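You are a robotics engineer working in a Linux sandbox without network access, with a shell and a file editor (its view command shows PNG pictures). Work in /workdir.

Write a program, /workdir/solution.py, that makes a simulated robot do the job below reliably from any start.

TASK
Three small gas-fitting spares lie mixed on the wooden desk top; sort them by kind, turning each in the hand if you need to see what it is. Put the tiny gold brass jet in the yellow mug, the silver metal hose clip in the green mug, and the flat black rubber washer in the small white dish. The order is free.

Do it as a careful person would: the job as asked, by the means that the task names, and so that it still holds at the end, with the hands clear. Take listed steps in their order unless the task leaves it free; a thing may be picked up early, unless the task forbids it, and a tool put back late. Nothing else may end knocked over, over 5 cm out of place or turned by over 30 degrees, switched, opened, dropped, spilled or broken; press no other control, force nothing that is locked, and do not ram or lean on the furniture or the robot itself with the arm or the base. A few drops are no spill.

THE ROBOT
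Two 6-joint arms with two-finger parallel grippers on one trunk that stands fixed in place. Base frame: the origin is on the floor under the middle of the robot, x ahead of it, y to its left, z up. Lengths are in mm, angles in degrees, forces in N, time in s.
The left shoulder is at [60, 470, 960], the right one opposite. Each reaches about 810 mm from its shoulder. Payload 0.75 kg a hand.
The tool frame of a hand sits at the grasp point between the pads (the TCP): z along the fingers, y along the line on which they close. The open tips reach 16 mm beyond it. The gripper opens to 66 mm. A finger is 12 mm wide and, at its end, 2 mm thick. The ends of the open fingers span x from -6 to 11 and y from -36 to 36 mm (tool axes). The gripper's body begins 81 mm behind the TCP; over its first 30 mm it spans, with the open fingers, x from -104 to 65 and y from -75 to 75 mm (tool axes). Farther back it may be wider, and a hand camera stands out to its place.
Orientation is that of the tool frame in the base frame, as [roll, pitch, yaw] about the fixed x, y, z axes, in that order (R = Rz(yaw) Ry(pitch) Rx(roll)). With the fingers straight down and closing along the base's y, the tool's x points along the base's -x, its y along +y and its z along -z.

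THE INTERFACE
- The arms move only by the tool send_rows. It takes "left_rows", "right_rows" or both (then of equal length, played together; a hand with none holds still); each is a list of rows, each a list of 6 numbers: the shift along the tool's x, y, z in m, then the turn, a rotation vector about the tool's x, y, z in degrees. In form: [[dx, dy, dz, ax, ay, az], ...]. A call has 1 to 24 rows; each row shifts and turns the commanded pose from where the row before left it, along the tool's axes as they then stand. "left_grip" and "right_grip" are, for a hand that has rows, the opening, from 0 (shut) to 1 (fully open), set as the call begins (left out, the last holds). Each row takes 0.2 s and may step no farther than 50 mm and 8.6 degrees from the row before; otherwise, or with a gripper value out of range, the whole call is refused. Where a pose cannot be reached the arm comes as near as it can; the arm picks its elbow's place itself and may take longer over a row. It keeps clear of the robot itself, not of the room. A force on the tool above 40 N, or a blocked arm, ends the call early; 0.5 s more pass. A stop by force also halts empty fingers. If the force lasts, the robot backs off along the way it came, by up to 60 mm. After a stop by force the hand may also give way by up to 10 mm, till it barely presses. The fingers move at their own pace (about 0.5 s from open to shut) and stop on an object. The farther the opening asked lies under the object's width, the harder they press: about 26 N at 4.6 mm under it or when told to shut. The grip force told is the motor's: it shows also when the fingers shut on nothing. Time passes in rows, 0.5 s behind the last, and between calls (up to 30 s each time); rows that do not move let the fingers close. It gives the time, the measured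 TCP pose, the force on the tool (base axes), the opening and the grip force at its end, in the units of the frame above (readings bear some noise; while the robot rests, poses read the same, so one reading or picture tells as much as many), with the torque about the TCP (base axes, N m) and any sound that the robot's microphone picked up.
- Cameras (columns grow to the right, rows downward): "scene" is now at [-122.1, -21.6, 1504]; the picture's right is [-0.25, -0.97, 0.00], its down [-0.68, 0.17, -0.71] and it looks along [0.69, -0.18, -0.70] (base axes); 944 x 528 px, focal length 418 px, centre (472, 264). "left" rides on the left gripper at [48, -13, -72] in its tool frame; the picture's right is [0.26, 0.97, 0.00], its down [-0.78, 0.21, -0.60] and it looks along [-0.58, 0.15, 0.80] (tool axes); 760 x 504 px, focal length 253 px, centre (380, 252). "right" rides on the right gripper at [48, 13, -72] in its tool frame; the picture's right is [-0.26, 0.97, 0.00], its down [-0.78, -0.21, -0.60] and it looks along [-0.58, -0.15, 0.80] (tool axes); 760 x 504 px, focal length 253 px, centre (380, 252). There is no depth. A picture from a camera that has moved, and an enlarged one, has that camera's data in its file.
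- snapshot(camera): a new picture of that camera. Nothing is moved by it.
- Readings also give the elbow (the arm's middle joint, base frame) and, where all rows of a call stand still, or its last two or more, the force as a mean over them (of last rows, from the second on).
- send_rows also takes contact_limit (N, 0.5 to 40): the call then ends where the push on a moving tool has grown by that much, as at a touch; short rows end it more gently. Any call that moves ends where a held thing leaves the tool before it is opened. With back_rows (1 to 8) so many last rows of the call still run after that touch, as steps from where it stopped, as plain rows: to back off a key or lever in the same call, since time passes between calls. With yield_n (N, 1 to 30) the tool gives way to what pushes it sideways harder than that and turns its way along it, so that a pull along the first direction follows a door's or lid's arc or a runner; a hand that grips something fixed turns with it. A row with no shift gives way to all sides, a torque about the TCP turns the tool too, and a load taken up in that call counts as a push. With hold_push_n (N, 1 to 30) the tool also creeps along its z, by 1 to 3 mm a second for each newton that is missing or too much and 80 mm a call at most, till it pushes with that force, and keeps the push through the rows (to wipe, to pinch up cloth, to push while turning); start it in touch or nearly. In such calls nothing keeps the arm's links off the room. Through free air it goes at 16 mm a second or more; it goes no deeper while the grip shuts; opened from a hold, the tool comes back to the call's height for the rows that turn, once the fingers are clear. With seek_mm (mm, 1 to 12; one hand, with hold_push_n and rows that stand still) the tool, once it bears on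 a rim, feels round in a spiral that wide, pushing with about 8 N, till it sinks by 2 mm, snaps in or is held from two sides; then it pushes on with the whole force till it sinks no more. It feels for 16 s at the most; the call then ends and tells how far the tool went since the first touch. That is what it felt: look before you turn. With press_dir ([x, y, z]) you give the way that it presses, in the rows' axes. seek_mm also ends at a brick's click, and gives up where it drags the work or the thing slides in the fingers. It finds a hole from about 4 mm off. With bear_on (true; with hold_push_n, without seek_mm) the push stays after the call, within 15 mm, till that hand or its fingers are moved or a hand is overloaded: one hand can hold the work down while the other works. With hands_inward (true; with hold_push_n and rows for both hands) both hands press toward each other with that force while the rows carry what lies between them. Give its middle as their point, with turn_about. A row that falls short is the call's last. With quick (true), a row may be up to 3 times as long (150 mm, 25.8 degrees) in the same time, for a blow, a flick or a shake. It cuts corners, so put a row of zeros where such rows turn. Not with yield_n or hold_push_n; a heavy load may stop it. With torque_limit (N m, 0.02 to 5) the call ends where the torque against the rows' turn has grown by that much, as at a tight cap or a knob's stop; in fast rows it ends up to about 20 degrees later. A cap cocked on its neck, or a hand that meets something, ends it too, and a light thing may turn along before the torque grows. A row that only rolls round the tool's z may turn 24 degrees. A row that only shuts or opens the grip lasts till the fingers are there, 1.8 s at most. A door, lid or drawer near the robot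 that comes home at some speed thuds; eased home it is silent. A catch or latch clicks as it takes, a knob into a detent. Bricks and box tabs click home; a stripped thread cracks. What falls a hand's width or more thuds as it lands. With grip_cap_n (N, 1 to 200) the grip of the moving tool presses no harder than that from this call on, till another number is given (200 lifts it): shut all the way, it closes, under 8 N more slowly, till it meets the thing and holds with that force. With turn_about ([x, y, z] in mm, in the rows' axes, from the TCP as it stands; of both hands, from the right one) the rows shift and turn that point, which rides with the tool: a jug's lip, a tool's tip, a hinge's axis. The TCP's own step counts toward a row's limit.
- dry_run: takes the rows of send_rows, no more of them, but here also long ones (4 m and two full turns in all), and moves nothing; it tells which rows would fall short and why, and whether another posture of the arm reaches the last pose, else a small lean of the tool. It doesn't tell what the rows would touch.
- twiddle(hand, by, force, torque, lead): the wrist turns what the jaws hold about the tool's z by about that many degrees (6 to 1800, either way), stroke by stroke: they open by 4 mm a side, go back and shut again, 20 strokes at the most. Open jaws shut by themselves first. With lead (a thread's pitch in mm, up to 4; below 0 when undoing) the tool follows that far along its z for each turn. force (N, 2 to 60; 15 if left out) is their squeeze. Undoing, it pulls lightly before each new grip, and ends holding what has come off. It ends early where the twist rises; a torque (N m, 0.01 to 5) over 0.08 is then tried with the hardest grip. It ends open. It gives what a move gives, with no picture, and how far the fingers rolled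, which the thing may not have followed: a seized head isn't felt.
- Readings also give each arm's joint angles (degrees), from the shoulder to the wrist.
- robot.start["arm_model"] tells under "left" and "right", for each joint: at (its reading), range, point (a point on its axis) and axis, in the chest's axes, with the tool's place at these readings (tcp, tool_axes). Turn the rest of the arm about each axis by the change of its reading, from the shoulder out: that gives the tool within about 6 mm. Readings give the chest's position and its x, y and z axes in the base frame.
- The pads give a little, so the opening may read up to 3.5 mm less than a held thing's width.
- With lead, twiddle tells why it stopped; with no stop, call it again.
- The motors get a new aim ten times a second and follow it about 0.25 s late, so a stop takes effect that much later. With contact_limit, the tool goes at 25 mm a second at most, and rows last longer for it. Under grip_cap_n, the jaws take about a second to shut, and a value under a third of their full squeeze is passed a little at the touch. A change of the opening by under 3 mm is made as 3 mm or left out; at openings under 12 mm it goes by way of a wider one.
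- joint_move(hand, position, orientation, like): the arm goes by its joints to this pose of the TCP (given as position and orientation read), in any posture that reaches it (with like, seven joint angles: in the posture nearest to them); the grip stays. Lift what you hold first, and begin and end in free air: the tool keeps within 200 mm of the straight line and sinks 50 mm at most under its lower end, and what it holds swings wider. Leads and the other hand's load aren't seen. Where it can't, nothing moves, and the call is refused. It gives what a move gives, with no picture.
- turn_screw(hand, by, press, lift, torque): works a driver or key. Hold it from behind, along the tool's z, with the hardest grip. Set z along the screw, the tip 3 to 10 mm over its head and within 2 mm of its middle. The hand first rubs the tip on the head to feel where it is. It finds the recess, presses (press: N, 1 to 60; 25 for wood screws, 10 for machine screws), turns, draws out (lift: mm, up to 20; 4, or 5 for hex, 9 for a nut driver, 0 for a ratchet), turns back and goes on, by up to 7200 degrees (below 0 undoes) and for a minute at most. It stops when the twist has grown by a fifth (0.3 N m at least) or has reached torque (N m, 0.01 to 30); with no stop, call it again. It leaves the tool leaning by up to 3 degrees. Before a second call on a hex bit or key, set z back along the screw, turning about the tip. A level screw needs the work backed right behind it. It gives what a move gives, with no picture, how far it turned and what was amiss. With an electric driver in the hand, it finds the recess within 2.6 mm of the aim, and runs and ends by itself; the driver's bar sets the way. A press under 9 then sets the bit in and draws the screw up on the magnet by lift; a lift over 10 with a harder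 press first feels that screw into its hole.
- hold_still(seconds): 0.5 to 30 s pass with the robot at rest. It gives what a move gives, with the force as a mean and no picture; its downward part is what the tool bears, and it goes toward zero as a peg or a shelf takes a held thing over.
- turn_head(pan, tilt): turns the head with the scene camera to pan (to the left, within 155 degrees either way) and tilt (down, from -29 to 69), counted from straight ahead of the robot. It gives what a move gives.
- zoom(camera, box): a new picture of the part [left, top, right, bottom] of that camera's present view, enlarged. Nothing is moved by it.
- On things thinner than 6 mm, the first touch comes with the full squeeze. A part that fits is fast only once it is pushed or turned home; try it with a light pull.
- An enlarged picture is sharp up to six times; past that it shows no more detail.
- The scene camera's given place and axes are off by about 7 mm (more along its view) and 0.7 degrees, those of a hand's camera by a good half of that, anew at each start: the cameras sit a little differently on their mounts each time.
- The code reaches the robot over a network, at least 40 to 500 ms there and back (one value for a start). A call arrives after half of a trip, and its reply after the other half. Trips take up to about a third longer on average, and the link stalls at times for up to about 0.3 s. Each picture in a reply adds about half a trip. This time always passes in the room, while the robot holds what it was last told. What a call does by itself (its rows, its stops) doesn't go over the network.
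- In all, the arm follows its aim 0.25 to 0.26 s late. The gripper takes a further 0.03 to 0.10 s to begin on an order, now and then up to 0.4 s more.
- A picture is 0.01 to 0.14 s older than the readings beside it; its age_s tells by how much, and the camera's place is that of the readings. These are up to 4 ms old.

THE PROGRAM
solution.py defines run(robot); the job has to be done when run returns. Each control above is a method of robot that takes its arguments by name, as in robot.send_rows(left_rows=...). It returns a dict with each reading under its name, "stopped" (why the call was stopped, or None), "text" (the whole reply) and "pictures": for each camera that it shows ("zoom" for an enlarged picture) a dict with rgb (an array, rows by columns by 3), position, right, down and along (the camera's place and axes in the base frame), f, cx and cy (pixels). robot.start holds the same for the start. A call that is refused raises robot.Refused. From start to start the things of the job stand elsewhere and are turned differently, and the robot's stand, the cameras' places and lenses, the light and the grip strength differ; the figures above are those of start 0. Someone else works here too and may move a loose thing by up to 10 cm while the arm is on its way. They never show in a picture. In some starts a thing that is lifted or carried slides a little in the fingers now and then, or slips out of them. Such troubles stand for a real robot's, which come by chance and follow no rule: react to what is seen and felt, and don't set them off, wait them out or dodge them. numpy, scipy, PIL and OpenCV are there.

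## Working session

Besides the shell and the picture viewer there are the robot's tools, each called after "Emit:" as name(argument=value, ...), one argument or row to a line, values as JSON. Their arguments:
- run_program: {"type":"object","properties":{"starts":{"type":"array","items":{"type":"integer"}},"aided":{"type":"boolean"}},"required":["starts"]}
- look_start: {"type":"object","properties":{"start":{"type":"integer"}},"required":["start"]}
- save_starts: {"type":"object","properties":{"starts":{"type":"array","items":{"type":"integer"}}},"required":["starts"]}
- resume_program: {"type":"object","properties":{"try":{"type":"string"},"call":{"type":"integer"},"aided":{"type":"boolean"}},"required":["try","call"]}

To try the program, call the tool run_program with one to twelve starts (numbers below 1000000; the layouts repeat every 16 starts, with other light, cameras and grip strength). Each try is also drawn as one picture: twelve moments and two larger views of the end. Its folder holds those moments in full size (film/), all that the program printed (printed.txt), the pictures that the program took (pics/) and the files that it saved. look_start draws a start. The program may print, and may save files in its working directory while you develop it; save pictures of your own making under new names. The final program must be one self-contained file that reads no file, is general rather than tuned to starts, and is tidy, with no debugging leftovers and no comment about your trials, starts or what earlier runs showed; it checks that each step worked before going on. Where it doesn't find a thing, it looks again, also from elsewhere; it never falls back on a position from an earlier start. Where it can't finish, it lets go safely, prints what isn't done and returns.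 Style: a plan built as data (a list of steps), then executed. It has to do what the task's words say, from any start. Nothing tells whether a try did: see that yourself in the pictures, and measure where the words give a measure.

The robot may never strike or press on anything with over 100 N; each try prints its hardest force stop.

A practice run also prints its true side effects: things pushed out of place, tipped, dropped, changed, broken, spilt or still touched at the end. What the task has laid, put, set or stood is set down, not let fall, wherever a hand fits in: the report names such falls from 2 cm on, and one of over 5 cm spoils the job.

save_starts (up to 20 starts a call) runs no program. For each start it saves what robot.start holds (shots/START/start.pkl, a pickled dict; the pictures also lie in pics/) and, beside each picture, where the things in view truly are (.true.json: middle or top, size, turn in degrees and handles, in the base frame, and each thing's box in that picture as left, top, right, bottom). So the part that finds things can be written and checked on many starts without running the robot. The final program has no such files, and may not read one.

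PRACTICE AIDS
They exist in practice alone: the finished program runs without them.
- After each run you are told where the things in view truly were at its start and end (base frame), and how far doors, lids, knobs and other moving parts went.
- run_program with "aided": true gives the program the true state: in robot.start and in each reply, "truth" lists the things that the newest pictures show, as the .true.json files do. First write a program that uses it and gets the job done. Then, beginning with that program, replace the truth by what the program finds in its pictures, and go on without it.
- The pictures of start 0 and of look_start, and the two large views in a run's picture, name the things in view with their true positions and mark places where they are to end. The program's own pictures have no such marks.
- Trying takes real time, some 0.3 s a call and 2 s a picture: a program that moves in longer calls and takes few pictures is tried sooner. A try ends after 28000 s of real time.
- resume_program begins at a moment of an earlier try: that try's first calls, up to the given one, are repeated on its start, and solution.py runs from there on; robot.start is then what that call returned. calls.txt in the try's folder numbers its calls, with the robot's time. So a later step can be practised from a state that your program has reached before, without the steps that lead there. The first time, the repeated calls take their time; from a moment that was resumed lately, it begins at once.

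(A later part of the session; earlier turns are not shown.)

```bash
cd /workdir && cat src/f_job.py
```

```text
# ---------------------------------------------------------------- choosing how to take and to let go

Grasp = namedtuple('Grasp', 'arm azimuth lean')
OPENINGS = {WASHER: 37.0, JET: 30.0, CLIP: 39.0}
HELD_GAPS = {WASHER: (1.5, 24.0), JET: (4.0, 17.0), CLIP: (4.0, 28.0)}


def grasp_pose(spare, place, azimuth, lean, height=0.0):
    """The pose that holds the spare in the middle of the pads' lowest part, or one on the way down to it."""
    short = 5 * max(0.0, 1 - lean / (40 if spare == WASHER else 65)) + np.tan(np.radians(lean)) * max(height - 60, 0)
    return Pose(place - short * heading(azimuth) + UP * height, posture(azimuth, lean))


def lean_into(arm, vessel, place):
    return arm.least_lean(place + UP * (vessel.height + 10))


def serves(arm, arms, vessel, place):
    """Can this arm get into the vessel, or at least as well as the other one?"""
    return lean_into(arm, vessel, place) <= max(40 if vessel == DISH else 52,
                                                min(lean_into(other, vessel, place) for other in arms))


def choose_grasp(desk, arms, spare):
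    place, vessel, room = desk.places[spare], HOMES[spare], desk.room(spare, past_edge=True)
    hand, options = hand_points(OPENINGS[spare]), []
    for arm in arms:
        onward = 0.2 * lean_into(arm, vessel, desk.places[vessel])
        if not serves(arm, arms, vessel, desk.places[vessel]):
            onward += 16
        for swivel in range(-90, 91, 15):
            azimuth = arm.azimuth(place) + swivel
            for lean in range(0, 44, 3):
                poses = [grasp_pose(spare, place, azimuth, lean, height) for height in (0, 30, 60, 90, SAFE_HEIGHT)]
                if all(arm.reaches(pose) for pose in poses):
                    clearance = desk.clearance(np.array([placed(hand, pose) for pose in poses]), room)
                    cost = 0.4 * abs(lean - 8) + max(lean - 26, 0) + 0.08 * abs(swivel) + 2.5 * max(16 - clearance, 0)
                    options.append((cost + onward, Grasp(arm, azimuth, lean)))
    if not options:
        raise Setback('it lies out of reach')
    return min(options, key=lambda option: option[0])[1]


def choose_release(desk, arm, vessel, held_lean):
    """Poses over the vessel's mouth and as deep inside it as the opening fingers fit, in the desk's frame."""
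    place, hand = desk.places[vessel], np.vstack([hand_points(arm.gap + 7), arm.load])
    above, depths = (-8, [vessel.height - DISH_FLOOR]) if vessel == DISH else (-14, np.arange(40, -21, -4))
    options = []
    for swivel in (-20, 0, 20):
        azimuth = arm.azimuth(place) + swivel
        least = arm.least_lean(place + UP * (vessel.height + 10), azimuth, 5)
        for lean in least + np.arange(0, 21, 5):
            turn = posture(azimuth, lean)
            inward = -UP if vessel == DISH else turn[:, 2] / -turn[2, 2]
            for ahead in np.arange(-21, 13, 3):
                mouth = place + UP * vessel.height + ahead * heading(azimuth)
                for depth in depths:
                    poses = [Pose(mouth + inward * way, turn) for way in np.linspace(min(above, depth), depth, 4)]
                    clearance = desk.clearance(np.array([placed(hand, pose) for pose in poses]), inside=vessel)
                    if clearance > 6:
                        break
                astray = apart(placed(arm.load, poses[-1]).mean(0), place)
                cost = (-depth + 5 * max(7 - clearance, 0) + 0.05 * abs(swivel) + 0.4 * astray + 3 * max(astray - 14, 0)
                        + (0.3 * abs(lean - held_lean) if vessel == DISH else 0.1 * lean)
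                        + 100 * (not all(arm.reaches(pose) for pose in poses)))
                options.append((cost, poses[0], poses[-1]))
    return min(options, key=lambda option: option[0])[1:]


# ---------------------------------------------------------------- the job

class Sorter:
    def __init__(self, robot):
        self.robot = robot
        self.arms = [Arm(robot, side) for side in ('left', 'right')]
        self.head = self.desk = self.grasp = self.held = self.entry = self.deepest = None
        self.sorted, self.over_mouth, self.doubts = set(), set(), []

    def head_view(self, low=WORK_AREA[0], high=WORK_AREA[1], height=70):
        if self.head is None:
            sight = np.r_[WORK_AREA.mean(0), DESK_HEIGHT] - self.robot.start['pictures']['scene']['position']
            self.robot.turn_head(pan=float(np.degrees(np.arctan2(sight[1], sight[0]))),
                                 tilt=float(np.degrees(np.arcsin(-unit(sight)[2]))))
            self.head = View(self.robot.snapshot(camera='scene')['pictures']['scene'])
        corners = block([low[0], high[0]], [low[1], high[1]], [DESK_HEIGHT, DESK_HEIGHT + height])
        return zoom_on(self.robot, 'scene', self.head.pixels(corners), self.head.hidden.shape[::-1])

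    def withdraw(self):
        for arm in self.arms:
            arm.rise_to(DESK_HEIGHT + SAFE_HEIGHT + 15)
            arm.park()

    def survey(self, wanted):
        """Map the desk. What is wanted and not seen at once is sought in closer pictures."""
        view = self.head_view()
        self.desk = Desk(view, DESK_HEIGHT)
        self.desk.add(view, HOMES, self.doubts)
        for low in grid(WORK_AREA[0], WORK_AREA[1] - 100, 210, 0).reshape(-1, 3):
            if any(thing not in self.desk.places for thing in wanted):
                self.desk.add(self.head_view(low - 15, low + 235, 15), wanted, self.doubts)
        self.sorted -= set(self.desk.places)

    def sweep(self, wanted):
        """Seek with the hand cameras, which see behind the vessels too."""
        for spot in block([450, 600], [-260, -110, 30, 170], [DESK_HEIGHT + 160]):
            if all(thing in self.desk.places for thing in wanted):
                break
            arm = min(self.arms, key=lambda arm: apart(arm.shoulder, spot))
            for other in self.arms:
                if other is not arm:
                    other.park()
            arm.move(arm.pose_at(spot, 20), opening=Arm.OPENING)
            self.desk.add(arm.look(), wanted, self.doubts, margin=20)
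        self.withdraw()

    def locate(self, spare):
        wanted = [HOMES[spare], spare]
        self.survey(wanted)
        if spare not in self.desk.places and spare in self.over_mouth:
            self.sorted.add(spare)
            return
        self.sweep(wanted)
        for thing in wanted:
            if thing not in self.desk.places:
                raise Setback(f'the {thing.name} is not to be seen')
        self.over_mouth.discard(spare)
        self.grasp = choose_grasp(self.desk, self.arms, spare)

    def aim(self, spare, place, height):
        arm, azimuth, lean = self.grasp
        while lean < 46 and not arm.reaches(grasp_pose(spare, place, azimuth, lean, height)):
            lean += 1
        return grasp_pose(spare, place, azimuth, lean, height)

    def sight_spare(self, spare, place, span):
        view = self.grasp.arm.look(cylinder(place, max(span, 10) + 1.5 * spare.radius, spare.height))
        place = find_near(view, spare, place, span)
        if place is None:
            raise Setback('the hand camera does not show it')
        return place

    def approach(self, spare):
        """Come down on the spare by stages, correcting the aim and the hand's slant from a picture at each."""
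        arm, surveyed = self.grasp.arm, self.desk.places[spare]
        arm.move(self.aim(spare, surveyed, SAFE_HEIGHT + 5), opening=OPENINGS[spare])
        if self.desk.has_changed(self.head_view(), spare):
            raise Setback('something on the desk was moved')
        self.doubts.append((spare, surveyed))
        place, middle = self.sight_spare(spare, surveyed, 45), UP * spare.height / 2
        for height in (SAFE_HEIGHT - 12, 62, 38, 18):
            arm.settle(self.aim(spare, place, height), 5, 15)
            place = self.sight_spare(spare, place, 7 + 0.12 * height)
            place = arm.triangulate(place + middle, DESK_HEIGHT + middle[2]) - middle
        self.doubts.pop()
        self.desk.shift(place - surveyed)

    def land(self, spare):
        """Stand the fingertips on the desk on either side of the spare."""
        arm, place = self.grasp.arm, self.desk.places[spare].copy()
        slack = 1.8 if spare == WASHER else 2.5
        for height in (10, 5, 5, 5, 5):
            above = self.aim(spare, place, height)
            arm.settle(above, 1.5, 8)
            place[2] = arm.touch_down(above, place[2])
            place = self.sight_spare(spare, place, 9)
            error = (self.aim(spare, place, 0).tip - arm.pose.tip) @ rotation([0, 0, self.grasp.azimuth])
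            if abs(error[0]) < slack and abs(error[1]) < 3.5:
                self.desk.shift(place - self.desk.places[spare])
                return
            arm.glide([Pose(arm.pose.tip + 6 * UP, above.turn)], 5)
        raise Setback('the fingers could not be set round it')

    def grip(self, spare):
        arm = self.grasp.arm
        middle = (self.desk.places[spare] - arm.pose.tip) @ arm.pose.turn * [1, 0, 1]
        arm.open_to(0)
        least, most = HELD_GAPS[spare]
        if not least < arm.gap < most:
            arm.open_to(OPENINGS[spare])
            raise Setback('the fingers did not close on it')
        self.held = spare
        arm.load = TIP + middle + cylinder(np.zeros(3), spare.radius + 1, spare.height) @ arm.pose.turn

    def travel(self, spare, end):
        arm = self.grasp.arm
        path = self.desk.route(arm, spare, end)
        arm.rise_to(self.desk.level + 15, 8)
        arm.follow(path, 24)

    def set_aside(self, spare, arms):
        """Hold the spare over a free spot that these arms reach."""
        arm = self.grasp.arm
        spot = self.desk.free_spot(arms, arm.pose.tip, self.desk.room(spare))
        self.travel(spare, arm.pose_at(spot + 14 * UP, self.grasp.lean))

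    def set_down(self, spare, arms):
        arm = self.grasp.arm
        self.set_aside(spare, arms)
        arm.touch_down(arm.pose, self.desk.level)
        arm.open_to(OPENINGS[spare])

    def sight_vessel(self, vessel):
        """Measure the vessel from the hand; gives how far its rim lies from where it was thought to, or None."""
        expected, view = self.desk.places[vessel], self.grasp.arm.look()
        for span in (25, 115):
            place = find_near(view, vessel, expected, span)
            if place is not None:
                fit = measure(view, vessel, place)
                return fit.place + (fit.axis - UP) * vessel.height - expected
        return None

    def carry(self, spare):
        """Bring the spare over its vessel, or to the other arm if only that one reaches the vessel."""
        arm, vessel, desk = self.grasp.arm, HOMES[spare], self.desk
        for _ in range(4):
            desk.update(self.head_view())
            if not serves(arm, self.arms, vessel, desk.places[vessel]):
                self.set_down(spare, self.arms)
                raise Setback('it was put down for the other hand')
            self.entry, self.deepest = choose_release(desk, arm, vessel, self.grasp.lean)
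            self.travel(spare, Pose(self.entry.tip + 6 * UP, self.entry.turn))
            error = self.sight_vessel(vessel)
            if error is None:
                self.set_aside(spare, [arm])
            elif np.linalg.norm(error) > 25:
                desk.add_place(vessel, desk.places[vessel] + error * [1, 1, 0], desk.handles.get(vessel))
            else:
                desk.shift(error)
                self.entry, self.deepest = (Pose(pose.tip + error, pose.turn) for pose in (self.entry, self.deepest))
                return
        raise Setback(f'the {vessel.name} is not where it was')

    def put(self, spare):
        """Lower the spare into its vessel and let go."""
        arm = self.grasp.arm
        self.over_mouth.add(spare)
        arm.settle(self.entry, 3)
        if HOMES[spare] == DISH:
            above = Pose(self.deepest.tip + 6 * UP, self.deepest.turn)
            arm.move(above, 8)
            arm.touch_down(above, self.deepest.tip[2])
        else:
            arm.glide([self.deepest], 8)
        arm.open_to(arm.gap + 9)
        arm.move(self.entry, 10)

    def confirm(self, spare):
        """The washer has to show in the dish; what went into a mug has to be gone from the fingers."""
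        arm, vessel = self.grasp.arm, HOMES[spare]
        if vessel == DISH:
            self.sight_spare(spare, self.desk.places[vessel] + UP * DISH_FLOOR, 30)
        else:
            arm.open_to(0)
            if arm.gap > 1.5:
                arm.open_to(OPENINGS[spare])
                raise Setback('it stuck to the fingers')
        self.sorted.add(spare)

    def free_hands(self, _):
        """Put down whatever is still held after a setback."""
        for arm in self.arms:
            if arm.load is not None:
                self.set_down(self.held, [arm])
        self.withdraw()

    def inspect(self, _):
        """With the hands clear, no spare that counts as sorted may show on the desk."""
        self.free_hands(None)
        self.survey([])


Step = namedtuple('Step', 'action spare')
ACTIONS = (Sorter.free_hands, Sorter.locate, Sorter.approach, Sorter.land, Sorter.grip,
           Sorter.carry, Sorter.put, Sorter.confirm)
PLAN = [Step(action, spare) for spare in HOMES for action in ACTIONS] + [Step(Sorter.inspect, None)]


def execute(sorter, plan):
    """One pass through the plan; tells whether all went well. A setback puts off the rest of that spare's steps."""
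    waiting = set()
    for action, spare in plan:
        if spare in sorter.sorted or spare in waiting:
            continue
        try:
            action(sorter, spare)
        except (Setback, sorter.robot.Refused) as trouble:
            print(f'{spare.name if spare else "last look"}: {trouble}')
            waiting.add(spare)
    return not waiting and len(sorter.sorted) == len(HOMES)


def run(robot):
    sorter = Sorter(robot)
    for _ in range(ATTEMPTS):
        if execute(sorter, PLAN):
            break
    for spare, vessel in HOMES.items():
        print(f'{"Done" if spare in sorter.sorted else "NOT DONE"}: {spare.name} into the {vessel.name}')
```

```bash
cd /workdir && cat src/d_arm.py src/c_hand.py
```

```text
# ---------------------------------------------------------------- moving

Pose = namedtuple('Pose', 'tip turn')


def posture(azimuth, lean):
    """Fingers down, leaning out toward the azimuth, closing along a level line; the camera is on the near side."""
    return rotation([0, 0, azimuth]) @ rotation([0, -lean, 0]) @ np.diag([-1.0, 1.0, -1.0])


def lean_of(pose):
    return float(np.degrees(np.arccos(min(1.0, -pose.turn[2, 2]))))


def azimuth_of(pose):
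    return float(np.degrees(np.arctan2(-pose.turn[0, 1], pose.turn[1, 1])))


def eased(path, pace):
    """Poses along a path, one for each row, easing in and out; pace is the greatest step."""
    tips, turns = np.array([pose.tip for pose in path]), Rotation.from_matrix([pose.turn for pose in path])
    angles = np.degrees((turns[1:] * turns[:-1].inv()).magnitude())
    marks = np.r_[0, np.cumsum(np.maximum(np.linalg.norm(np.diff(tips, axis=0), axis=1), 5 * angles) + 1e-3)]
    ways = marks[-1] * np.sin(np.linspace(0, np.pi / 2, int(1.5 * marks[-1] / pace) + 3)[1:]) ** 2
    points = np.stack([np.interp(ways, marks, line) for line in tips.T], -1)
    return [Pose(*pose) for pose in zip(points, Slerp(marks, turns)(ways).as_matrix())]


def placed(points, pose):
    """Tool-frame points in the base frame."""
    return pose.tip + (points - TIP) @ pose.turn.T


def zoom_on(robot, camera, pixels, size):
    """The most enlarged picture that holds these pixels."""
    size = np.array(size, float)
    low, high = np.clip(pixels.min(0), 0, size), np.clip(pixels.max(0), 0, size)
    half = size / 2 * np.clip(((high - low) / size).max(), 1 / 6, 1)
    middle = np.clip((low + high) / 2, half, size - half)
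    box = [int(round(value)) for value in np.r_[middle - half, middle + half]]
    return View(robot.zoom(camera=camera, box=box)['pictures']['zoom'])


class Arm:
    """Drives one arm joint by joint, so that each joint's friction can be allowed for."""

    JOINTS = [0, 1, 3, 4, 5, 6]
    # How far each joint's command leads it while it turns down (first row) or up; refined with every move.
    LEAD = np.array([[-0.15, -2.5, -0.8, -0.2, -0.5, -0.2], [0.15, -0.2, 0.3, 0.2, 0.3, 0.2]])
    REACH = 574.0    # of the wrist; farther out, the joints' friction reads as a large force
    STRAIGHTEST_ELBOW = 20.0
    OPENING = 66.0

    def __init__(self, robot, side):
        self.robot, self.side = robot, side
        model, chest = robot.start['arm_model'][side], np.array(robot.start['chest position'])
        self.axes, self.zero, self.range = (np.array(model[key])[self.JOINTS] for key in ('axis', 'at', 'range'))
        self.range[2, 0] = self.STRAIGHTEST_ELBOW
        self.pivots = np.array(model['point'])[self.JOINTS] + chest
        self.shoulder = self.pivots[1]
        turn = np.array(model['tool_axes']).T
        self.home = Pose(model['tcp'] + chest + turn @ TIP, Rotation.from_matrix(turn).as_matrix())
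        self.lead = self.LEAD.copy()
        self.load = None
        self.twist, self.sightlines = np.eye(3), []    # the twist turns the hand as it is read into the true one
        self.read(robot.start)
        self.command, self.in_step = self.joints, False
        self.lens = View(robot.start['pictures'][side])
        self.lens.place = TIP + (self.lens.place - self.pose.tip) @ self.pose.turn
        self.lens.axes = self.lens.axes @ self.pose.turn
        self.lens_error, self.lens_match = np.zeros(3), 0.0

    def forward(self, joints):
        """The hand's pose at these joint angles, and how it changes with each of them."""
        turn, shift, axes, pivots = np.eye(3), np.zeros(3), [], []
        for axis, pivot, angle in zip(self.axes, self.pivots, joints - self.zero):
            axes.append(turn @ axis)
            pivots.append(turn @ pivot + shift)
            swing = rotation(axes[-1] * angle)
            turn, shift = swing @ turn, swing @ (shift - pivots[-1]) + pivots[-1]
        tip = turn @ self.home.tip + shift
        slopes = np.hstack([np.radians(np.cross(axes, tip - pivots)), axes]).T
        return Pose(tip, turn @ self.home.turn), slopes

    def solve(self, pose, joints):
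        pose = self.untwisted(pose)
        for _ in range(20):
            reached, slopes = self.forward(joints)
            error = np.r_[pose.tip - reached.tip, rotation_vector(pose.turn @ reached.turn.T)]
            if np.abs(error).max() < 0.01:
                break
            step = np.linalg.solve(slopes.T @ slopes + 1e-4 * np.eye(6), slopes.T @ error)
            joints = np.clip(joints + step / max(1, np.abs(step).max() / 15), *self.range.T)
        return joints

    def read(self, reply):
        turn = Rotation.from_euler('xyz', reply[self.side + '_orientation'], degrees=True).as_matrix()
        self.pose = Pose(reply[self.side + '_position'] + turn @ TIP, self.twist @ turn)
        self.gap = reply[self.side + '_finger_gap']
        self.joints = self.solve(self.pose, np.array(reply[self.side + '_joint angles'])[self.JOINTS])

    def untwisted(self, pose):
        return Pose(pose.tip, self.twist.T @ pose.turn)

    def set_twist(self, twist):
        self.pose, self.twist = Pose(self.pose.tip, twist @ self.untwisted(self.pose).turn), twist

    def triangulate(self, point, level):
        """Add a sighting of a fixed point. The hand's true turn is the one at which all sightlines meet."""
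        eye = self.lens.place + self.lens_error - TIP
        ray = unit((point - self.pose.tip) @ self.pose.turn - eye)
        self.sightlines.append((*self.untwisted(self.pose), ray))

        def misses(guess):
            sights = [(guess[3:] - tip) @ rotation(guess[:3]) @ turn - eye for tip, turn, _ in self.sightlines]
            angles = np.cross(unit(np.array(sights)), [line[2] for line in self.sightlines])
            return np.r_[angles.ravel() / 0.004, guess[:3] / 3, (guess[5] - level) / 4]

        best = least_squares(misses, np.r_[0, 0, 0, point]).x
        self.set_twist(rotation(best[:3]))
        return best[3:]

    def azimuth(self, place):
        return float(np.degrees(np.arctan2(place[1] - self.shoulder[1], place[0] - self.shoulder[0])))

    def reaches(self, pose):
        return np.linalg.norm(placed(WRIST, self.untwisted(pose)) - self.shoulder) < self.REACH

    def least_lean(self, tip, azimuth=None, lean=0.0):
        """The hand has to lean outward to get to far places."""
        azimuth = self.azimuth(tip) if azimuth is None else azimuth
        while lean < 65 and not self.reaches(Pose(tip, posture(azimuth, lean))):
            lean += 1
        return lean

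    def pose_at(self, tip, lean, azimuth=None):
        azimuth = self.azimuth(tip) if azimuth is None else azimuth
        return Pose(tip, posture(azimuth, self.least_lean(tip, azimuth, lean)))

    def rows_to(self, command):
        old, new = self.forward(self.command)[0], self.forward(command)[0]
        shift, turn = (placed(0, new) - placed(0, old)) @ old.turn, rotation_vector(old.turn.T @ new.turn)
        if np.linalg.norm(shift) > 45 or np.linalg.norm(turn) > 8:
            return self.rows_to((self.command + command) / 2) + self.rows_to(command)
        self.command = command
        return [np.r_[shift / 1000, turn].tolist()]

    def send(self, rows, opening=None):
        grip = {} if opening is None else {self.side + '_grip': float(np.clip(opening / self.OPENING, 0, 1))}
        for first in range(0, len(rows), 24):
            reply = self.robot.send_rows(**{self.side + '_rows': rows[first:first + 24]}, **grip)
            self.read(reply)
            if reply['stopped']:
                self.command, self.in_step = self.joints, False
            if self.load is not None and self.gap < 1.5:
                self.load = None
                raise Setback('it slipped out of the fingers')
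            if reply['stopped']:
                raise Stop('the arm was stopped')

    def follow(self, path, pace, opening=None):
        """Move through free air. A stop there comes from the joints' friction, which a slower try lessens."""
        for pace in (pace, pace / 2, pace / 4):
            try:
                return self.glide(path, pace, opening, learn=True)
            except Stop:
                path = path[int(np.argmin([np.linalg.norm(pose.tip - self.pose.tip) for pose in path])):]
        raise Setback('the arm was stopped')

    def move(self, pose, pace=35.0, opening=None):
        self.follow([pose], pace, opening)

    def glide(self, path, pace, opening=None, learn=False):
        start = self.joints
        goal, aim, way, lead, rows = start, start, np.zeros(6), self.command - start, []
        for pose in eased([self.pose] + path, pace):
            goal = self.solve(pose, goal)
            turning = (np.abs(goal - aim) > 0.05) | (way * (goal - aim) > 0)
            way, aim = np.where(turning, np.sign(goal - aim), way), np.where(turning, goal, aim)
            lead = np.select([way < 0, way > 0], self.lead, lead)
            rows += self.rows_to(aim + lead)
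        self.send(rows + [[0.0] * 6], opening)
        if learn and self.in_step and pace <= 30 and len(path) == 1:
            self.learn(way, self.joints - start)

    def learn(self, way, moved):
        lead = self.command - self.joints
        for row, sign in enumerate((-1, 1)):
            shown = (way == sign) & ((np.abs(moved) > 0.1) | (sign * (lead - self.lead[row]) > 0))
            self.lead[row] += 0.8 * shown * (lead - self.lead[row])
        leeway = 0.8 + 0.4 * (self.LEAD[1] - self.LEAD[0])
        self.lead = np.clip(self.lead, self.LEAD - leeway, self.LEAD + leeway)

    def settle(self, pose, within, pace=12.0):
        for _ in range(4):
            self.move(pose, pace)
            if np.linalg.norm(self.pose.tip - pose.tip) < within:
                return

    def lifted(self, pose, height):
        return self.pose_at(np.r_[pose.tip[:2], height], lean_of(pose), azimuth_of(pose))

    def rise_to(self, height, pace=25.0):
        if self.pose.tip[2] < height:
            self.move(self.lifted(self.pose, height), pace)

    def touch_down(self, pose, surface):
        """Sink from a pose in short steps until the hand stays behind; it is left pressing lightly."""
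        tip = pose.tip
        while tip[2] > surface - 25:
            before, tip = self.pose.tip[2], tip - 3.5 * UP
            self.glide([Pose(tip, pose.turn)], 4.0)
            if self.pose.tip[2] - tip[2] > 5.5 and before - self.pose.tip[2] < 1.2:
                if self.pose.tip[2] > surface + 14:
                    raise Setback('something is in the way')
                self.glide([Pose(np.r_[tip[:2], self.pose.tip[2] - 3], pose.turn)], 4.0)
                return self.pose.tip[2]
        raise Setback('no surface was felt')

    def open_to(self, opening):
        self.load = None
        self.send([[0.0] * 6] * 2, opening)

    def park(self):
        """Out of the head camera's view and clear of the other arm."""
        self.set_twist(np.eye(3))
        self.sightlines = []
        pose = self.pose_at(self.shoulder + [200, -0.28 * self.shoulder[1], 115], 0)
        if np.linalg.norm(self.pose.tip - pose.tip) > 40:
            self.move(pose, 36.0)
        if not self.in_step:
            joints = self.solve(pose, self.joints)
            angles = Rotation.from_matrix(pose.turn).as_euler('xyz', degrees=True)
            self.read(self.robot.joint_move(hand=self.side, position=placed(0, pose).tolist(),
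                                            orientation=angles.tolist(), like=np.insert(joints, 2, 0).tolist()))
            self.command, self.in_step = joints, True

    def look(self, points=None):
        """A picture from the hand with the fingers masked: wide, or enlarged to hold these points and the tips."""
        fingers = [finger(self.gap, sign, [0, 18, 45]) for sign in (-1, 1)]
        if points is None:
            view = View(self.robot.snapshot(camera=self.side)['pictures'][self.side])
        else:
            ends = np.vstack([part[:2].reshape(-1, 3) for part in fingers])
            local = np.vstack([TIP + (points - self.pose.tip) @ self.pose.turn, ends]) - self.lens_error
            view = zoom_on(self.robot, self.side, self.lens.pixels(local), self.lens.hidden.shape[::-1])
        view.place, view.axes = placed(self.lens.place, self.pose), self.lens.axes @ self.pose.turn.T
        if points is not None and self.load is None:
            error, match = camera_error(view, placed(0, self.pose), self.pose.turn, self.gap)
            if match > max(self.lens_match, 0.4):
                self.lens_error, self.lens_match = error, match
        view.place = view.place + self.pose.turn @ self.lens_error
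        for part, sign in zip(fingers, (-1, 1)):
            view.hide(placed(part.reshape(-1, 3), self.pose), 0.4)
            view.hide(placed(block([-25, 23], sign * (self.gap / 2 + np.array([4, 27])), [-29, -54]), self.pose), 0.4)
        if self.load is not None:
            view.hide(placed(self.load, self.pose), 1.0)
        return view


# ---------------------------------------------------------------- the hand's shape (tool frame)

TIP = np.array([7.0, 0.0, 16.0])    # between the fingers' lower corners; the hand is steered by this point
WRIST = np.array([0.0, 0.0, -200.0])
FINGER = np.array([[0.0, 20.0, 45.0, 70.0],         # distance from the end
                   [7.0, 11.7, 18.5, 31.0],         # x on the camera's side
                   [-2.6, -9.2, -22.0, -36.0],      # x on the other side
                   [0.0, 1.6, 3.0, 3.0],            # y of the inner face, beyond half the gap
                   [1.9, 9.2, 19.5, 30.0]])         # y of the outer face


def finger(gap, sign, lengths):
    """Corners of a finger's cross-sections at these distances from its end: inner pair first, then outer."""
    front, back, inner, outer = (np.interp(lengths, FINGER[0], line) for line in FINGER[1:])
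    x = np.stack([front, back, front, back], -1)
    y = gap / 2 + np.stack([inner, inner, outer, outer], -1)
    return np.stack([x, sign * y, TIP[2] - np.asarray(lengths)[:, None] + 0 * x], -1)


def block(xs, ys, zs):
    return np.stack(np.meshgrid(xs, ys, zs), -1).reshape(-1, 3).astype(float)


def hand_points(gap):
    """Points on the fingers, their rail, the camera and the mount behind."""
    fingers = [finger(gap, sign, np.arange(0, 86, 6)).reshape(-1, 3) for sign in (-1, 1)]
    return np.vstack(fingers + [block([-33, 0, 30], np.linspace(-75, 75, 11), [-74, -104]),
                                block([39, 67], [-27, 0, 27], [-64, -92]),
                                block([-125, -92, -60], [-25, 0, 25], [-99, -144])])


def camera_error(view, tcp, turn, gap):
    """How far the hand camera sits from where it is said to, by the outline of the dark fingertips."""
    red = view.colours(0.15 * view.scale(tcp))[0][..., 0].copy()
    share = np.linspace(0.1, 0.9, 8)[:, None]
    lines = []
    for sign in (-1, 1):
        sections = finger(gap, sign, np.linspace(0, 16, 8))
        end = sections[0, 0] + share * (sections[0, 1] - sections[0, 0])
        lines += [(tcp + line @ turn.T)[::sign] for line in (sections[::-1, 2], end, sections[:, 1])]
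    ray = unit(tcp - view.place)
    error, match = np.zeros(3), 0.0
    for edge, spread in ((3.0, 3.0), (1.2, 1.2), (0.4, 0.5)):
        def shifts(trials):
            return error + trials[:, :3] + trials[:, 3:] * ray

        def score(trials):
            pairs = [view.across(red, line - shifts(trials)[:, None], (-edge, edge)) for line in lines]
            return seen_mean(np.hstack([np.tanh((outer - inner) / 0.6) for inner, outer in pairs]), 1.0)

        best, match = maximise(score, np.zeros(4), [spread] * 4, rounds=8)
        error = shifts(best[None])[0]
    return turn.T @ error, match
```

```bash
cd /workdir && cat src/e_desk.py; cat dev/wrap.py; cat dev/sm.sh
```

```text
# ---------------------------------------------------------------- the desk as the head camera shows it

def find(view, thing, low, high, level, avoid=()):
    """The thing's place on the desk between two corners, or None."""
    step = 5.0 if thing in VESSELS else thing.edge
    places = grid(low, high, step, level).reshape(-1, 3)
    for place in avoid:
        places = places[apart(places, place) > 12]
    sighting = search(view, thing, places, step)
    if sighting.match < thing.sure:
        return None
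    lookalike = find_near(view, WASHER, sighting.place, 9) if thing == CLIP else None
    if lookalike is not None:
        view.hide(cylinder(lookalike, WASHER.radius, WASHER.height), 1.5)
        return find(view, thing, low, high, level, avoid)
    return sighting.place


def find_near(view, thing, place, span):
    return find(view, thing, place - span, place + span, place[2])


def outside(sideways, above):
    """Distance from an upright body, given the distances from its side and its top."""
    return np.hypot(np.maximum(sideways, 0), np.maximum(above, 0)) + np.minimum(np.maximum(sideways, above), 0)


class Desk:
    """Where the things stand and where the wood is bare."""

    CELL = 3.0

    def __init__(self, view, level):
        self.level, self.places, self.handles, self.offset = level, {}, {}, np.zeros(3)
        self.cells = grid(*WORK_AREA, self.CELL, level)
        self.bare, self.painted, self.light = self.surface(view)
        self.add(view, VESSELS)

    def shift(self, error):
        """Move the whole map, so that it agrees with what the arm at work has found."""
        self.cells, self.level, self.offset = self.cells + error, self.level + error[2], self.offset + error
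        self.places = {thing: place + error for thing, place in self.places.items()}

    def update(self, view):
        """Take over the places of vessels that a new head picture shows elsewhere."""
        view.place = view.place + self.offset
        now = Desk(view, self.level)
        for vessel, place in now.places.items():
            if vessel not in self.places or apart(place, self.places[vessel]) > 8:
                self.add_place(vessel, place, now.handles.get(vessel))

    def surface(self, view):
        light, warm, gold = view.colours(1.5)
        maps = (woodiness(warm, gold), sum(mug_colour(mug, warm, gold) for mug in MUGS), light[..., 0].copy())
        wood, paint, red = (view.sample(image, view.pixels(self.cells)) for image in maps)
        return wood > 0.5, paint > 0.9, red

    def mask(self, view, margin):
        """Hide the vessels and their handles."""
        for vessel in set(VESSELS) & set(self.places):
            place = self.places[vessel]
            foot = cylinder(place, 28 if vessel == DISH else MUG_PROFILE[1, 1], 0)
            view.hide(np.vstack([foot, cylinder(place + UP * vessel.height, vessel.radius, 0)]), margin)
        for mug, way in self.handles.items():
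            view.hide(self.places[mug] + np.vstack([way * HANDLE[:, 1:] + UP * HANDLE[:, :1], UP * 50]), margin + 7)

    def add(self, view, things, doubts=(), margin=1.5):
        """Look in a picture for those of these things whose place is not yet known.

        Doubts are places at which a closer look did not show a thing; two of them rule a place out.
        """
        for thing in [thing for thing in MATCHERS if thing in things and thing not in self.places]:
            failed = np.reshape([place for spare, place in doubts if spare == thing], (-1, 3))
            avoid = [place for place in failed if (apart(failed, place) < 10).sum() > 1]
            if thing in HOMES:
                self.mask(view, margin)
            place = find(view, thing, *WORK_AREA, self.level, avoid + list(self.places.values()))
            if place is not None:
                self.add_place(thing, place, handle_direction(view, thing, place) if thing in MUGS else None)

    def add_place(self, thing, place, handle):
        self.places[thing] = place
        if handle is not None:
            self.handles[thing] = handle

    def has_changed(self, view, spare):
        """Has the spare or a vessel been moved? What the arm covers in the picture tells nothing."""
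        bare, painted, light = self.surface(view)
        kernel = np.ones((5, 5), np.uint8)
        was_bare, was_covered = (cv2.erode(mask.astype(np.uint8), kernel) > 0 for mask in (self.bare, ~self.bare))
        lit = light > np.median(self.light[self.bare]) - 0.6
        if ((was_covered & bare & lit) | (was_bare & painted)).sum() * self.CELL ** 2 > 500:
            return True
        self.mask(view, 1.5)
        place = find_near(view, spare, self.places[spare], 50)
        return place is not None and apart(place, self.places[spare]) > 8

    def room(self, spare, past_edge=False):
        """Gives, for any points, how far bare wood extends round them once this spare is taken away."""
        bare = self.bare.copy()
        if spare in self.places:
            bare[apart(self.cells, self.places[spare]) < 24] = True
        for thing in set(self.places) - {spare}:
            bare[apart(self.cells, self.places[thing]) < max(thing.radius, 12)] = False
        bare = cv2.medianBlur(bare.astype(np.uint8), 3)
        if past_edge:
            bare[np.cumsum(bare, 0) < 3] = 1
        room = cv2.distanceTransform(bare, cv2.DIST_L2, 5) - cv2.distanceTransform(1 - bare, cv2.DIST_L2, 5)

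        def at(points):
            index = np.clip(np.rint((points - self.cells[0, 0])[..., :2] / self.CELL), 0, np.array(bare.shape) - 1)
            return room[index[..., 0].astype(int), index[..., 1].astype(int)] * self.CELL
        return at

    def clearance(self, points, room=None, inside=None):
        """Least distance of these points from the vessels and, with room, from whatever else lies about."""
        height = points[..., 2] - self.level
        gaps = [outside(room(points), height - CLUTTER_HEIGHT)] if room else []
        for vessel in VESSELS:
            if vessel in self.places:
                sideways = apart(points, self.places[vessel]) - vessel.radius
                if vessel == inside:
                    sideways = np.maximum(sideways, -RIM_WIDTH - sideways)
                gaps.append(outside(sideways, height - vessel.height))
        for mug, way in self.handles.items():
            gaps += [outside(apart(points, self.places[mug] + way * out) - 9, height - 86) for out in (52, 67)]
        return float(np.min(gaps)) if gaps else np.inf

    def track(self, start, goal, room):
        """Points of a way with one bend, such that whatever slips on it lands on bare wood."""
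        bends = self.cells[::6, ::6].reshape(-1, 3)
        share = np.linspace(0, 1, 13)[1:, None, None]
        tracks = np.vstack([start + share * (bends - start), bends + share * (goal - bends)])
        steps = apart(tracks, np.vstack([0 * tracks[:1] + start, tracks[:-1]]))
        cost = steps * (1 + np.maximum(35 - room(tracks), 0) * (apart(tracks, goal) > 80) / 10)
        return tracks[:, np.argmin(cost.sum(0))]

    def route(self, arm, spare, end):
        """Poses from where the hand is to an end pose, each as low as the things in the way allow."""
        start, hand = arm.pose, np.vstack([hand_points(arm.gap), arm.load])
        points = self.track(start.tip, end.tip, self.room(spare))
        shares = np.cumsum(apart(points, np.vstack([start.tip, points[:-1]])) + 1e-3)
        swivel = (azimuth_of(end) - azimuth_of(start) + 180) % 360 - 180
        margin = np.minimum(18, self.clearance(placed(hand, start)) + 0.2 * shares - 1)
        path = []
        for point, share, least in zip(points, shares / shares[-1], margin):
            lean = lean_of(start) + share * (lean_of(end) - lean_of(start))
            for height in np.arange(CARRY_HEIGHT, SAFE_HEIGHT + 20, 6):
                pose = arm.pose_at(np.r_[point[:2], self.level + height], lean, azimuth_of(start) + share * swivel)
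                if self.clearance(placed(hand, pose) + 8 * UP) > least:
                    break
            path.append(pose)
        path = [start] + path[:-1] + [end]
        heights = [max(pose.tip[2] for pose in path[max(index - 1, 0):index + 2]) for index in range(len(path))]
        return [arm.lifted(pose, height) for pose, height in zip(path, heights)] + [end]

    def free_spot(self, arms, near, room):
        """A roomy place that all these arms reach."""
        spots = self.cells[::3, ::3].reshape(-1, 3)
        stretch = np.max([apart(spots, arm.shoulder) for arm in arms], 0)
        crowding = sum(np.maximum(130 - apart(spots, self.places[vessel]), 0) for vessel in VESSELS if vessel in self.places)
        cost = np.maximum(stretch, 600) + 0.15 * apart(spots, near) + 4 * np.maximum(60 - room(spots), 0) + crowding
        return spots[np.argmin(cost)]




# ================= DEV INSTRUMENTATION =================
import pickle as _pk, time as _tm, traceback as _tb
np.set_printoptions(precision=1, suppress=True, linewidth=170)
_LOG, _NOTES, _CASES = [], [], []
def _note(*a): _NOTES.append(' '.join(str(x) for x in a))
class _Rec:
    def __init__(s, robot): s._r = robot; s.start = robot.start; s.Refused = robot.Refused; s.n = 0; s.t = 0; _LOG.append(('start', {}, s._pack(robot.start)))
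    def _pack(s, r):
        r = dict(r); r['pictures'] = {k: dict(c, rgb=cv2.imencode('.png', c['rgb'])[1]) for k, c in (r.get('pictures') or {}).items()}
        return r
    def __getattr__(s, name):
        f = getattr(s._r, name)
        def call(**k):
            r = f(**k); s.n += 1; s.t = r.get('time_s', s.t); _LOG.append((name, k, s._pack(r)))
            if r.get('stopped'): _note('  STOPPED', r['stopped'][:70])
            if 'heard' in r['text']: _note('  ', r['text'][r['text'].index('heard'):][:40].replace('\n', ' '))
            if r.get('pictures'): _note('  [pic call %d %s]' % (len(_LOG) - 1, name))
            return r
        return call
_glide = Arm.glide
def _m(s, path, pace, opening=None, learn=False):
    p0 = s.pose.tip; pose = path[-1]
    if len(path) > 1: _note('  PATH', ' '.join('%d,%d,%d' % tuple(p.tip - 800 * UP) for p in path[::2]))
    _glide(s, path, pace, opening, learn)
    _note('  move#%d' % (len(_LOG) - 1), s.side[0], 'to', pose.tip, 'd', pose.tip - p0, 'off', s.pose.tip - pose.tip, 'rot', rotation_vector(s.pose.turn @ pose.turn.T), 'gap', s.gap, 'F', np.array(_LOG[-1][2][s.side + '_ft_force']), 'lag', np.array2string(s.command - s.joints, precision=2))
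Arm.glide = _m
_search = search
def search(view, thing, places, step):
    r = _search(view, thing, places, step)
    _CASES.append(dict(call=max([i for i, l in enumerate(_LOG) if l[2]['pictures']] + [0]), thing=thing.name, place=view.place, axes=view.axes, hidden=cv2.imencode('.png', view.hidden)[1], low=places.min(0), high=places.max(0), step=step, found=r.place, match=r.match))
    _note('  search', thing.name, r.place, '%.2f' % r.match); return r
_measure = measure
def measure(view, thing, place, tilt=4.0):
    r = _measure(view, thing, place, tilt); _note('  measure', thing.name, r.place, np.degrees(r.axis[:2]), '%.2f' % r.match); return r
_tri = Arm.triangulate
def _t(s, point, level):
    r = _tri(s, point, level); _note('  twist', rotation_vector(s.twist), 'point', r); return r
Arm.triangulate = _t
_td = Arm.touch_down
def _t2(s, pose, lowest):
    r = _td(s, pose, lowest); _note('  TOUCH %.1f' % r); return r
Arm.touch_down = _t2
_ce = camera_error
def camera_error(*a):
    r = _ce(*a); _note('  lens', r[0], '%.2f' % r[1]); return r
_cg = choose_grasp
def choose_grasp(desk, arms, spare):
    g = _cg(desk, arms, spare); P = np.array([placed(hand_points(OPENINGS[spare]), grasp_pose(spare, desk.places[spare], g.azimuth, g.lean, h)) for h in (0, 20, 45, 80)])
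    _note('  GRASP', g.arm.side, 'swivel %.0f lean %.0f clear %.1f' % (g.azimuth - g.arm.azimuth(desk.places[spare]), g.lean, desk.clearance(P, desk.room(spare, True))), 'handles', [int(np.degrees(np.arctan2(h[1], h[0]))) for h in desk.handles.values()]); return g
_cr = choose_release
def choose_release(desk, arm, vessel, lean):
    e, d = _cr(desk, arm, vessel, lean); _note('  RELEASE lean %.0f' % np.degrees(np.arccos(-d.turn[2, 2])), 'entry', e.tip - desk.places[vessel], 'deep', d.tip - desk.places[vessel]); return e, d
def _traced(f):
    def g(sorter, spare):
        _note('==', f.__name__, spare.name if spare else '- -', 'call', len(_LOG) - 1, 't', sorter.robot.t)
        try: return f(sorter, spare)
        except Setback as e: _note('!! SETBACK', e); raise
    return g
PLAN = [Step(_traced(a), s) for a, s in PLAN]
_run = run
def run(robot):
    rec = _Rec(robot); t = _tm.process_time()
    try: _run(rec)
    except Exception: print(_tb.format_exc()[-900:])
    print('calls', rec.n, 'pics', sum(bool(l[2]['pictures']) for l in _LOG), 'cpu %.0f' % (_tm.process_time() - t))
    _pk.dump(dict(log=_LOG, cases=_CASES), open('log.pkl', 'wb')); open('notes.txt', 'w').write('\n'.join(_NOTES) + '\n')
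#!/bin/sh
# short summary of a run's notes
grep -E "==|!!|GRASP|RELEASE|STOPPED|heard|measure|search" runs/$1/notes.txt | awk '/^==/{printf "\n%s %s(%s):",$2,$4,$6; next} /search/{gsub(/[\[\]]/,"");printf " %s %s",$3,$NF; next} {printf " {%s}",$0}' | sed 's/  */ /g'
```

```bash
cd /workdir && cat src/b_vision.py
```

```text
# ---------------------------------------------------------------- seeing

class View:
    """A picture with its camera. Samples that fall outside it or on the fingers are NaN."""

    def __init__(self, picture):
        self.place = np.array(picture['position'], float)
        self.axes = np.array([picture['right'], picture['down'], picture['along']], float)
        self.focal = float(picture['f'])
        self.centre = np.array([picture['cx'], picture['cy']], float) - 0.5
        self.rgb = np.asarray(picture['rgb'], np.float32)[..., :3]
        self.hidden = np.zeros(self.rgb.shape[:2], np.uint8)
        red, green, blue = cv2.split(np.log(cv2.blur(self.rgb, (5, 5))[::4, ::4] + 8))
        warm, gold = red - green, green - blue
        wood = (warm > 0.08) & (warm < 0.45) & (gold > 0.15) & (gold < 0.65)
        self.wood_tint = (np.median(warm[wood]), np.median(gold[wood])) if wood.mean() > 0.05 else (0.2, 0.33)

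    def pixels(self, points):
        local = (points - self.place) @ self.axes.T
        depth = np.maximum(local[..., 2:], 1e-3)
        return np.clip(local[..., :2] / depth * self.focal + self.centre, -2e4, 2e4)

    def scale(self, points):
        """Pixels per mm at these points."""
        return self.focal / np.maximum((points - self.place) @ self.axes[2], 20)

    def hide(self, points, margin):
        hull = cv2.convexHull(self.pixels(points).astype(np.int32))
        cv2.fillConvexPoly(self.hidden, hull, 1)
        cv2.polylines(self.hidden, [hull], True, 1, max(1, int(2 * margin * self.scale(points[0]))))

    def colours(self, blur):
        """Log colours, with their red-green and green-blue differences counted from those of the wood."""
        light = np.log(cv2.GaussianBlur(self.rgb, (0, 0), max(blur, 0.5)) + 8)
        light[self.hidden > 0] = np.nan
        red, green, blue = cv2.split(light)
        return light, red - green - float(self.wood_tint[0]), green - blue - float(self.wood_tint[1])

    def sample(self, image, pixels):
        flat = pixels.reshape(len(pixels), -1, 2).astype(np.float32)
        values = cv2.remap(image, flat, None, cv2.INTER_LINEAR, borderValue=(np.nan,) * 4)
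        return values.reshape(pixels.shape[:-1] + image.shape[2:])

    def outline(self, curves):
        """Pixels of curves that run anticlockwise as seen, and the outward direction at each."""
        pixels = self.pixels(curves).astype(np.float32)
        return pixels, unit(np.gradient(pixels, axis=1)[..., ::-1] * np.float32([-1, 1]))

    def across(self, image, curves, offsets):
        """For each offset, samples that far outside the curves."""
        pixels, outward = self.outline(curves)
        outward *= self.scale(curves)[..., None]
        return [self.sample(image, pixels + np.float32(offset) * outward) for offset in offsets]


def woodiness(warm, gold):
    return ramp(warm, -0.12, -0.06) * ramp(gold, -0.22, -0.14) * ramp(gold, 0.45, 0.3)


def mug_colour(mug, warm, gold):
    chroma = gold - warm
    green = ramp(-warm - 0.3 * chroma, -0.05, 0.05)
    return ramp(chroma, 0.1, 0.45) * (green if mug == GREEN_MUG else 1 - green)


def seen_mean(values, least=0.6):
    """Mean over what is in view; it counts for less where under this share is."""
    seen = np.isfinite(values)
    return np.where(seen, values, 0).sum(1) / np.maximum(seen.sum(1), least * values.shape[1])


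def cylinder(place, radius, height):
    ring = place + radius * heading(np.arange(0, 360, 15.0))
    return np.vstack([ring, ring + UP * height])


def around(view, poses, radius, angle, height):
    """Points round upright things. A pose is the foot's middle and two tilts; angle 0 faces the camera."""
    foot = poses[:, None, :3]
    tilt = np.radians(poses[:, None, 3:5])
    axis = unit(np.concatenate([tilt, np.ones_like(tilt[..., :1])], -1))
    side = unit(np.cross(axis, view.place - foot))
    front = np.cross(side, axis)
    parts = (radius * np.cos(angle), radius * np.sin(angle), height + 0 * angle)
    return foot + sum(part[..., None] * way for part, way in zip(parts, (front, side, axis)))


def circle(count):
    return (np.arange(count) + 0.5) * 2 * np.pi / count


def rim_steps(view, vessel, blue, poses, edge):
    """A glazed rim holds more blue than the wood or paint outside it."""
    rim = around(view, poses, vessel.radius, circle(40), vessel.height)
    inner, outer = view.across(blue, rim, (-edge, edge))
    return np.tanh((inner - outer) / 0.4)


def match_mug(view, mug, edge, scale):
    light, warm, gold = view.colours(0.35 * edge * scale)
    colour, blue = mug_colour(mug, warm, gold), light[..., 2].copy()
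    arc, rise = np.linspace(-0.9, 0.9, 12), np.linspace(12, mug.height - 8, 10)

    def wall(poses, angle, height):
        return around(view, poses, np.interp(height, *MUG_PROFILE.T), angle, height)

    def score(poses):
        limb = np.arccos(np.minimum(mug.radius / apart(poses, view.place), 0.9))[:, None]
        steps = [rim_steps(view, mug, blue, poses, edge)]
        for angle, height in ((limb * arc, MUG_PROFILE[0, 0]), (limb + 0 * rise, rise), (-limb + 0 * rise, rise[::-1])):
            inner, outer = view.across(colour, wall(poses, angle, height), (-edge, edge))
            steps.append(inner - outer)
        body = wall(poses, limb * np.tile([-0.7, 0, 0.7], len(rise)), np.repeat(rise, 3))
        return seen_mean(np.hstack(steps)) * ramp(seen_mean(view.sample(colour, view.pixels(body)), 0.3), 0.1, 0.9)
    return score


def match_dish(view, dish, edge, scale):
    light, warm, gold = view.colours(0.35 * edge * scale)
    blue = light[..., 2].copy()
    white = ramp(warm, -0.05, -0.11) * ramp(warm, -0.4, -0.3) * ramp(gold, 0.1, -0.05)
    paint = sum(mug_colour(mug, warm, gold) for mug in MUGS)

    def score(poses):
        inside = view.pixels(around(view, poses, dish.radius * np.tile([0.4, 0.8], 12), circle(24), dish.height))
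        below = view.pixels(around(view, poses, dish.radius, np.linspace(-0.8, 0.8, 7), dish.height / 3))
        return (seen_mean(rim_steps(view, dish, blue, poses, edge))
                * ramp(seen_mean(view.sample(white, inside), 0.4), 0.2, 0.8)
                * ramp(seen_mean(view.sample(paint, below), 0.1), 0.8, 0.5))
    return score


def match_washer(view, washer, edge, scale):
    red = view.colours(0.35 * edge * scale)[0][..., 0].copy()
    angle = circle(36)
    height = np.where(np.cos(angle) > 0.1, 0, washer.height)

    def score(poses):
        inner, outer = view.across(red, around(view, poses, washer.radius, angle, height), (-edge, edge))
        face = view.sample(red, view.pixels(around(view, poses, 8.0, circle(8), washer.height)))
        hole = view.sample(red, view.pixels(poses[:, None, :3] + UP * washer.height / 2))
        outline = seen_mean(np.tanh((outer - inner) / 0.7), 0.75)
        black = ramp(seen_mean(outer, 0.01) - seen_mean(face, 0.01), 0.5, 0.95)
        return outline * black * (0.5 + 0.5 * ramp(seen_mean(hole - face), 0.0, 0.3))
    return score


def match_jet(view, jet, edge, scale):
    _, warm, gold = view.colours(0.35 * edge * scale)
    brass = ramp(gold, 0.1, 0.45) * ramp(warm, -0.3, -0.15)
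    wood = woodiness(warm, gold)
    ring = np.stack([np.cos(circle(16)), np.sin(circle(16))], -1)

    def score(poses):
        middle = poses[:, None, :3] + UP * 0.41 * jet.height
        pixel, size = view.pixels(middle), view.scale(middle)[..., None] * jet.radius
        body = sum(seen_mean(view.sample(brass, pixel + ring * size * part)) for part in (0.25, 0.55, 0.8, 1.05)) / 4
        alone = ramp(seen_mean(view.sample(brass, pixel + ring * size * 1.8)), 0.6, 0.1)
        return body * alone * ramp(seen_mean(view.sample(wood, pixel + ring * size * 2.4), 0.3), 0.0, 0.6)
    return score


def match_clip(view, clip, edge, scale):
    """Polished metal takes any colour, so only the direction of its edges is compared."""
    light, warm, gold = view.colours(0.25 * scale)
    down, right = np.gradient(light * scale, axis=(0, 1))
    tensor = np.dstack([part.sum(-1) for part in (right ** 2 - down ** 2, 2 * right * down, right ** 2 + down ** 2)])
    tensor = cv2.GaussianBlur(tensor, (0, 0), max(0.4 * edge * scale, 0.4))
    grain = tensor[..., :2] / (tensor[..., 2:] + 0.07 ** 2)
    plain_wood = woodiness(warm, gold) * ramp(np.linalg.norm(grain, axis=-1), 0.8, 0.4)

    def agreement(poses, angle, height):
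        pixels, outward = view.outline(around(view, poses, clip.radius, angle, height))
        x, y = outward[..., 0], outward[..., 1]
        return (view.sample(grain, pixels) * np.stack([x * x - y * y, 2 * x * y], -1)).sum(-1)

    def score(poses):
        rim, foot = agreement(poses, circle(24), clip.height), agreement(poses, np.linspace(-1.2, 1.2, 9), 0)
        ring = 0.8 * seen_mean(np.minimum(rim, 3 * rim - 0.4), 0.85) + 0.2 * seen_mean(foot)
        beyond = view.pixels(around(view, poses, 2.2 * clip.radius, circle(12), 3.0))
        return ring * ramp(seen_mean(view.sample(plain_wood, beyond), 0.3), 0.1, 0.5)
    return score


MATCHERS = {DISH: match_dish, YELLOW_MUG: match_mug, GREEN_MUG: match_mug,
            WASHER: match_washer, JET: match_jet, CLIP: match_clip}
Sighting = namedtuple('Sighting', 'place axis match')


def matcher(view, thing, near, edge):
    """A function that rates poses of the thing; a wider edge forgives more."""
    return MATCHERS[thing](view, thing, edge, float(view.scale(near)))


def search(view, thing, places, step):
    """The best match for a thing that stands on or between these places, which lie a step apart."""
    pixels = view.pixels(places + UP * thing.height / 2)
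    size = view.scale(places)[:, None] * thing.radius
    places = places[((pixels > -size) & (pixels < view.hidden.shape[::-1] + size) & (size > 5)).all(1)]
    if not len(places):
        return Sighting(None, UP, 0.0)
    near = np.median(places, 0)
    coarse, fine = matcher(view, thing, near, max(step, thing.edge)), matcher(view, thing, near, thing.edge)
    poses = np.hstack([places, np.zeros((len(places), 2))])
    values = np.hstack([coarse(poses[first:first + 4000]) for first in range(0, len(poses), 4000)])
    found = []
    for _ in range(4):
        start = poses[np.argmax(values)]
        values[apart(poses, start) < thing.radius] = -1
        shift, match = maximise(lambda shifts: fine(start + np.pad(shifts, ((0, 0), (0, 3)))),
                                [0, 0], [step, step], rounds=5, count=64)
        found.append(Sighting(start[:3] + [*shift, 0], UP, match))
    return max(found, key=lambda sighting: sighting.match)


def measure(view, thing, place, tilt=4.0):
    """Fit distance and tilt as well, from the thing's known size and shape."""
    ray = unit(place - view.place)
    pose, size = np.r_[place, 0, 0], thing.radius / 40
    for edge, spread in ((2.0, 1.0), (0.6, 0.3)):
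        score = matcher(view, thing, place, thing.edge * edge)

        def poses(trials):
            return pose + trials[:, :5] + trials[:, 5:] * np.r_[ray, 0, 0]

        def rate(trials):
            trial = poses(trials)
            return score(trial) - 0.01 * (trial[:, 3:] ** 2).sum(1) / tilt ** 2

        best, _ = maximise(rate, np.zeros(6), spread * np.array([3 * size] * 3 + [tilt / 2] * 2 + [10]), rounds=14)
        pose = poses(best[None])[0]
    match = float(matcher(view, thing, place, thing.edge)(pose[None])[0])
    return Sighting(pose[:3], unit(np.r_[np.radians(pose[3:]), 1]), match)


def handle_direction(view, mug, place):
    """The way in which the handle points, judged by what shows of it beside the body."""
    body = np.zeros(view.hidden.shape, np.float32)
    ways = heading(np.arange(0, 360, 6.0))
    rims = np.vstack([place + ways * (radius + 1) + UP * height for height, radius in MUG_PROFILE])
    cv2.fillConvexPoly(body, cv2.convexHull(view.pixels(rims).astype(np.int32)), 1)
    evidence = (mug_colour(mug, *view.colours(0.7)[1:]) - 0.3) * (1 - body)
    loops = place + ways[:, None] * HANDLE[:, 1:] + UP * HANDLE[:, :1]
    return ways[np.argmax(np.nansum(view.sample(evidence, view.pixels(loops)), 1))]
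```

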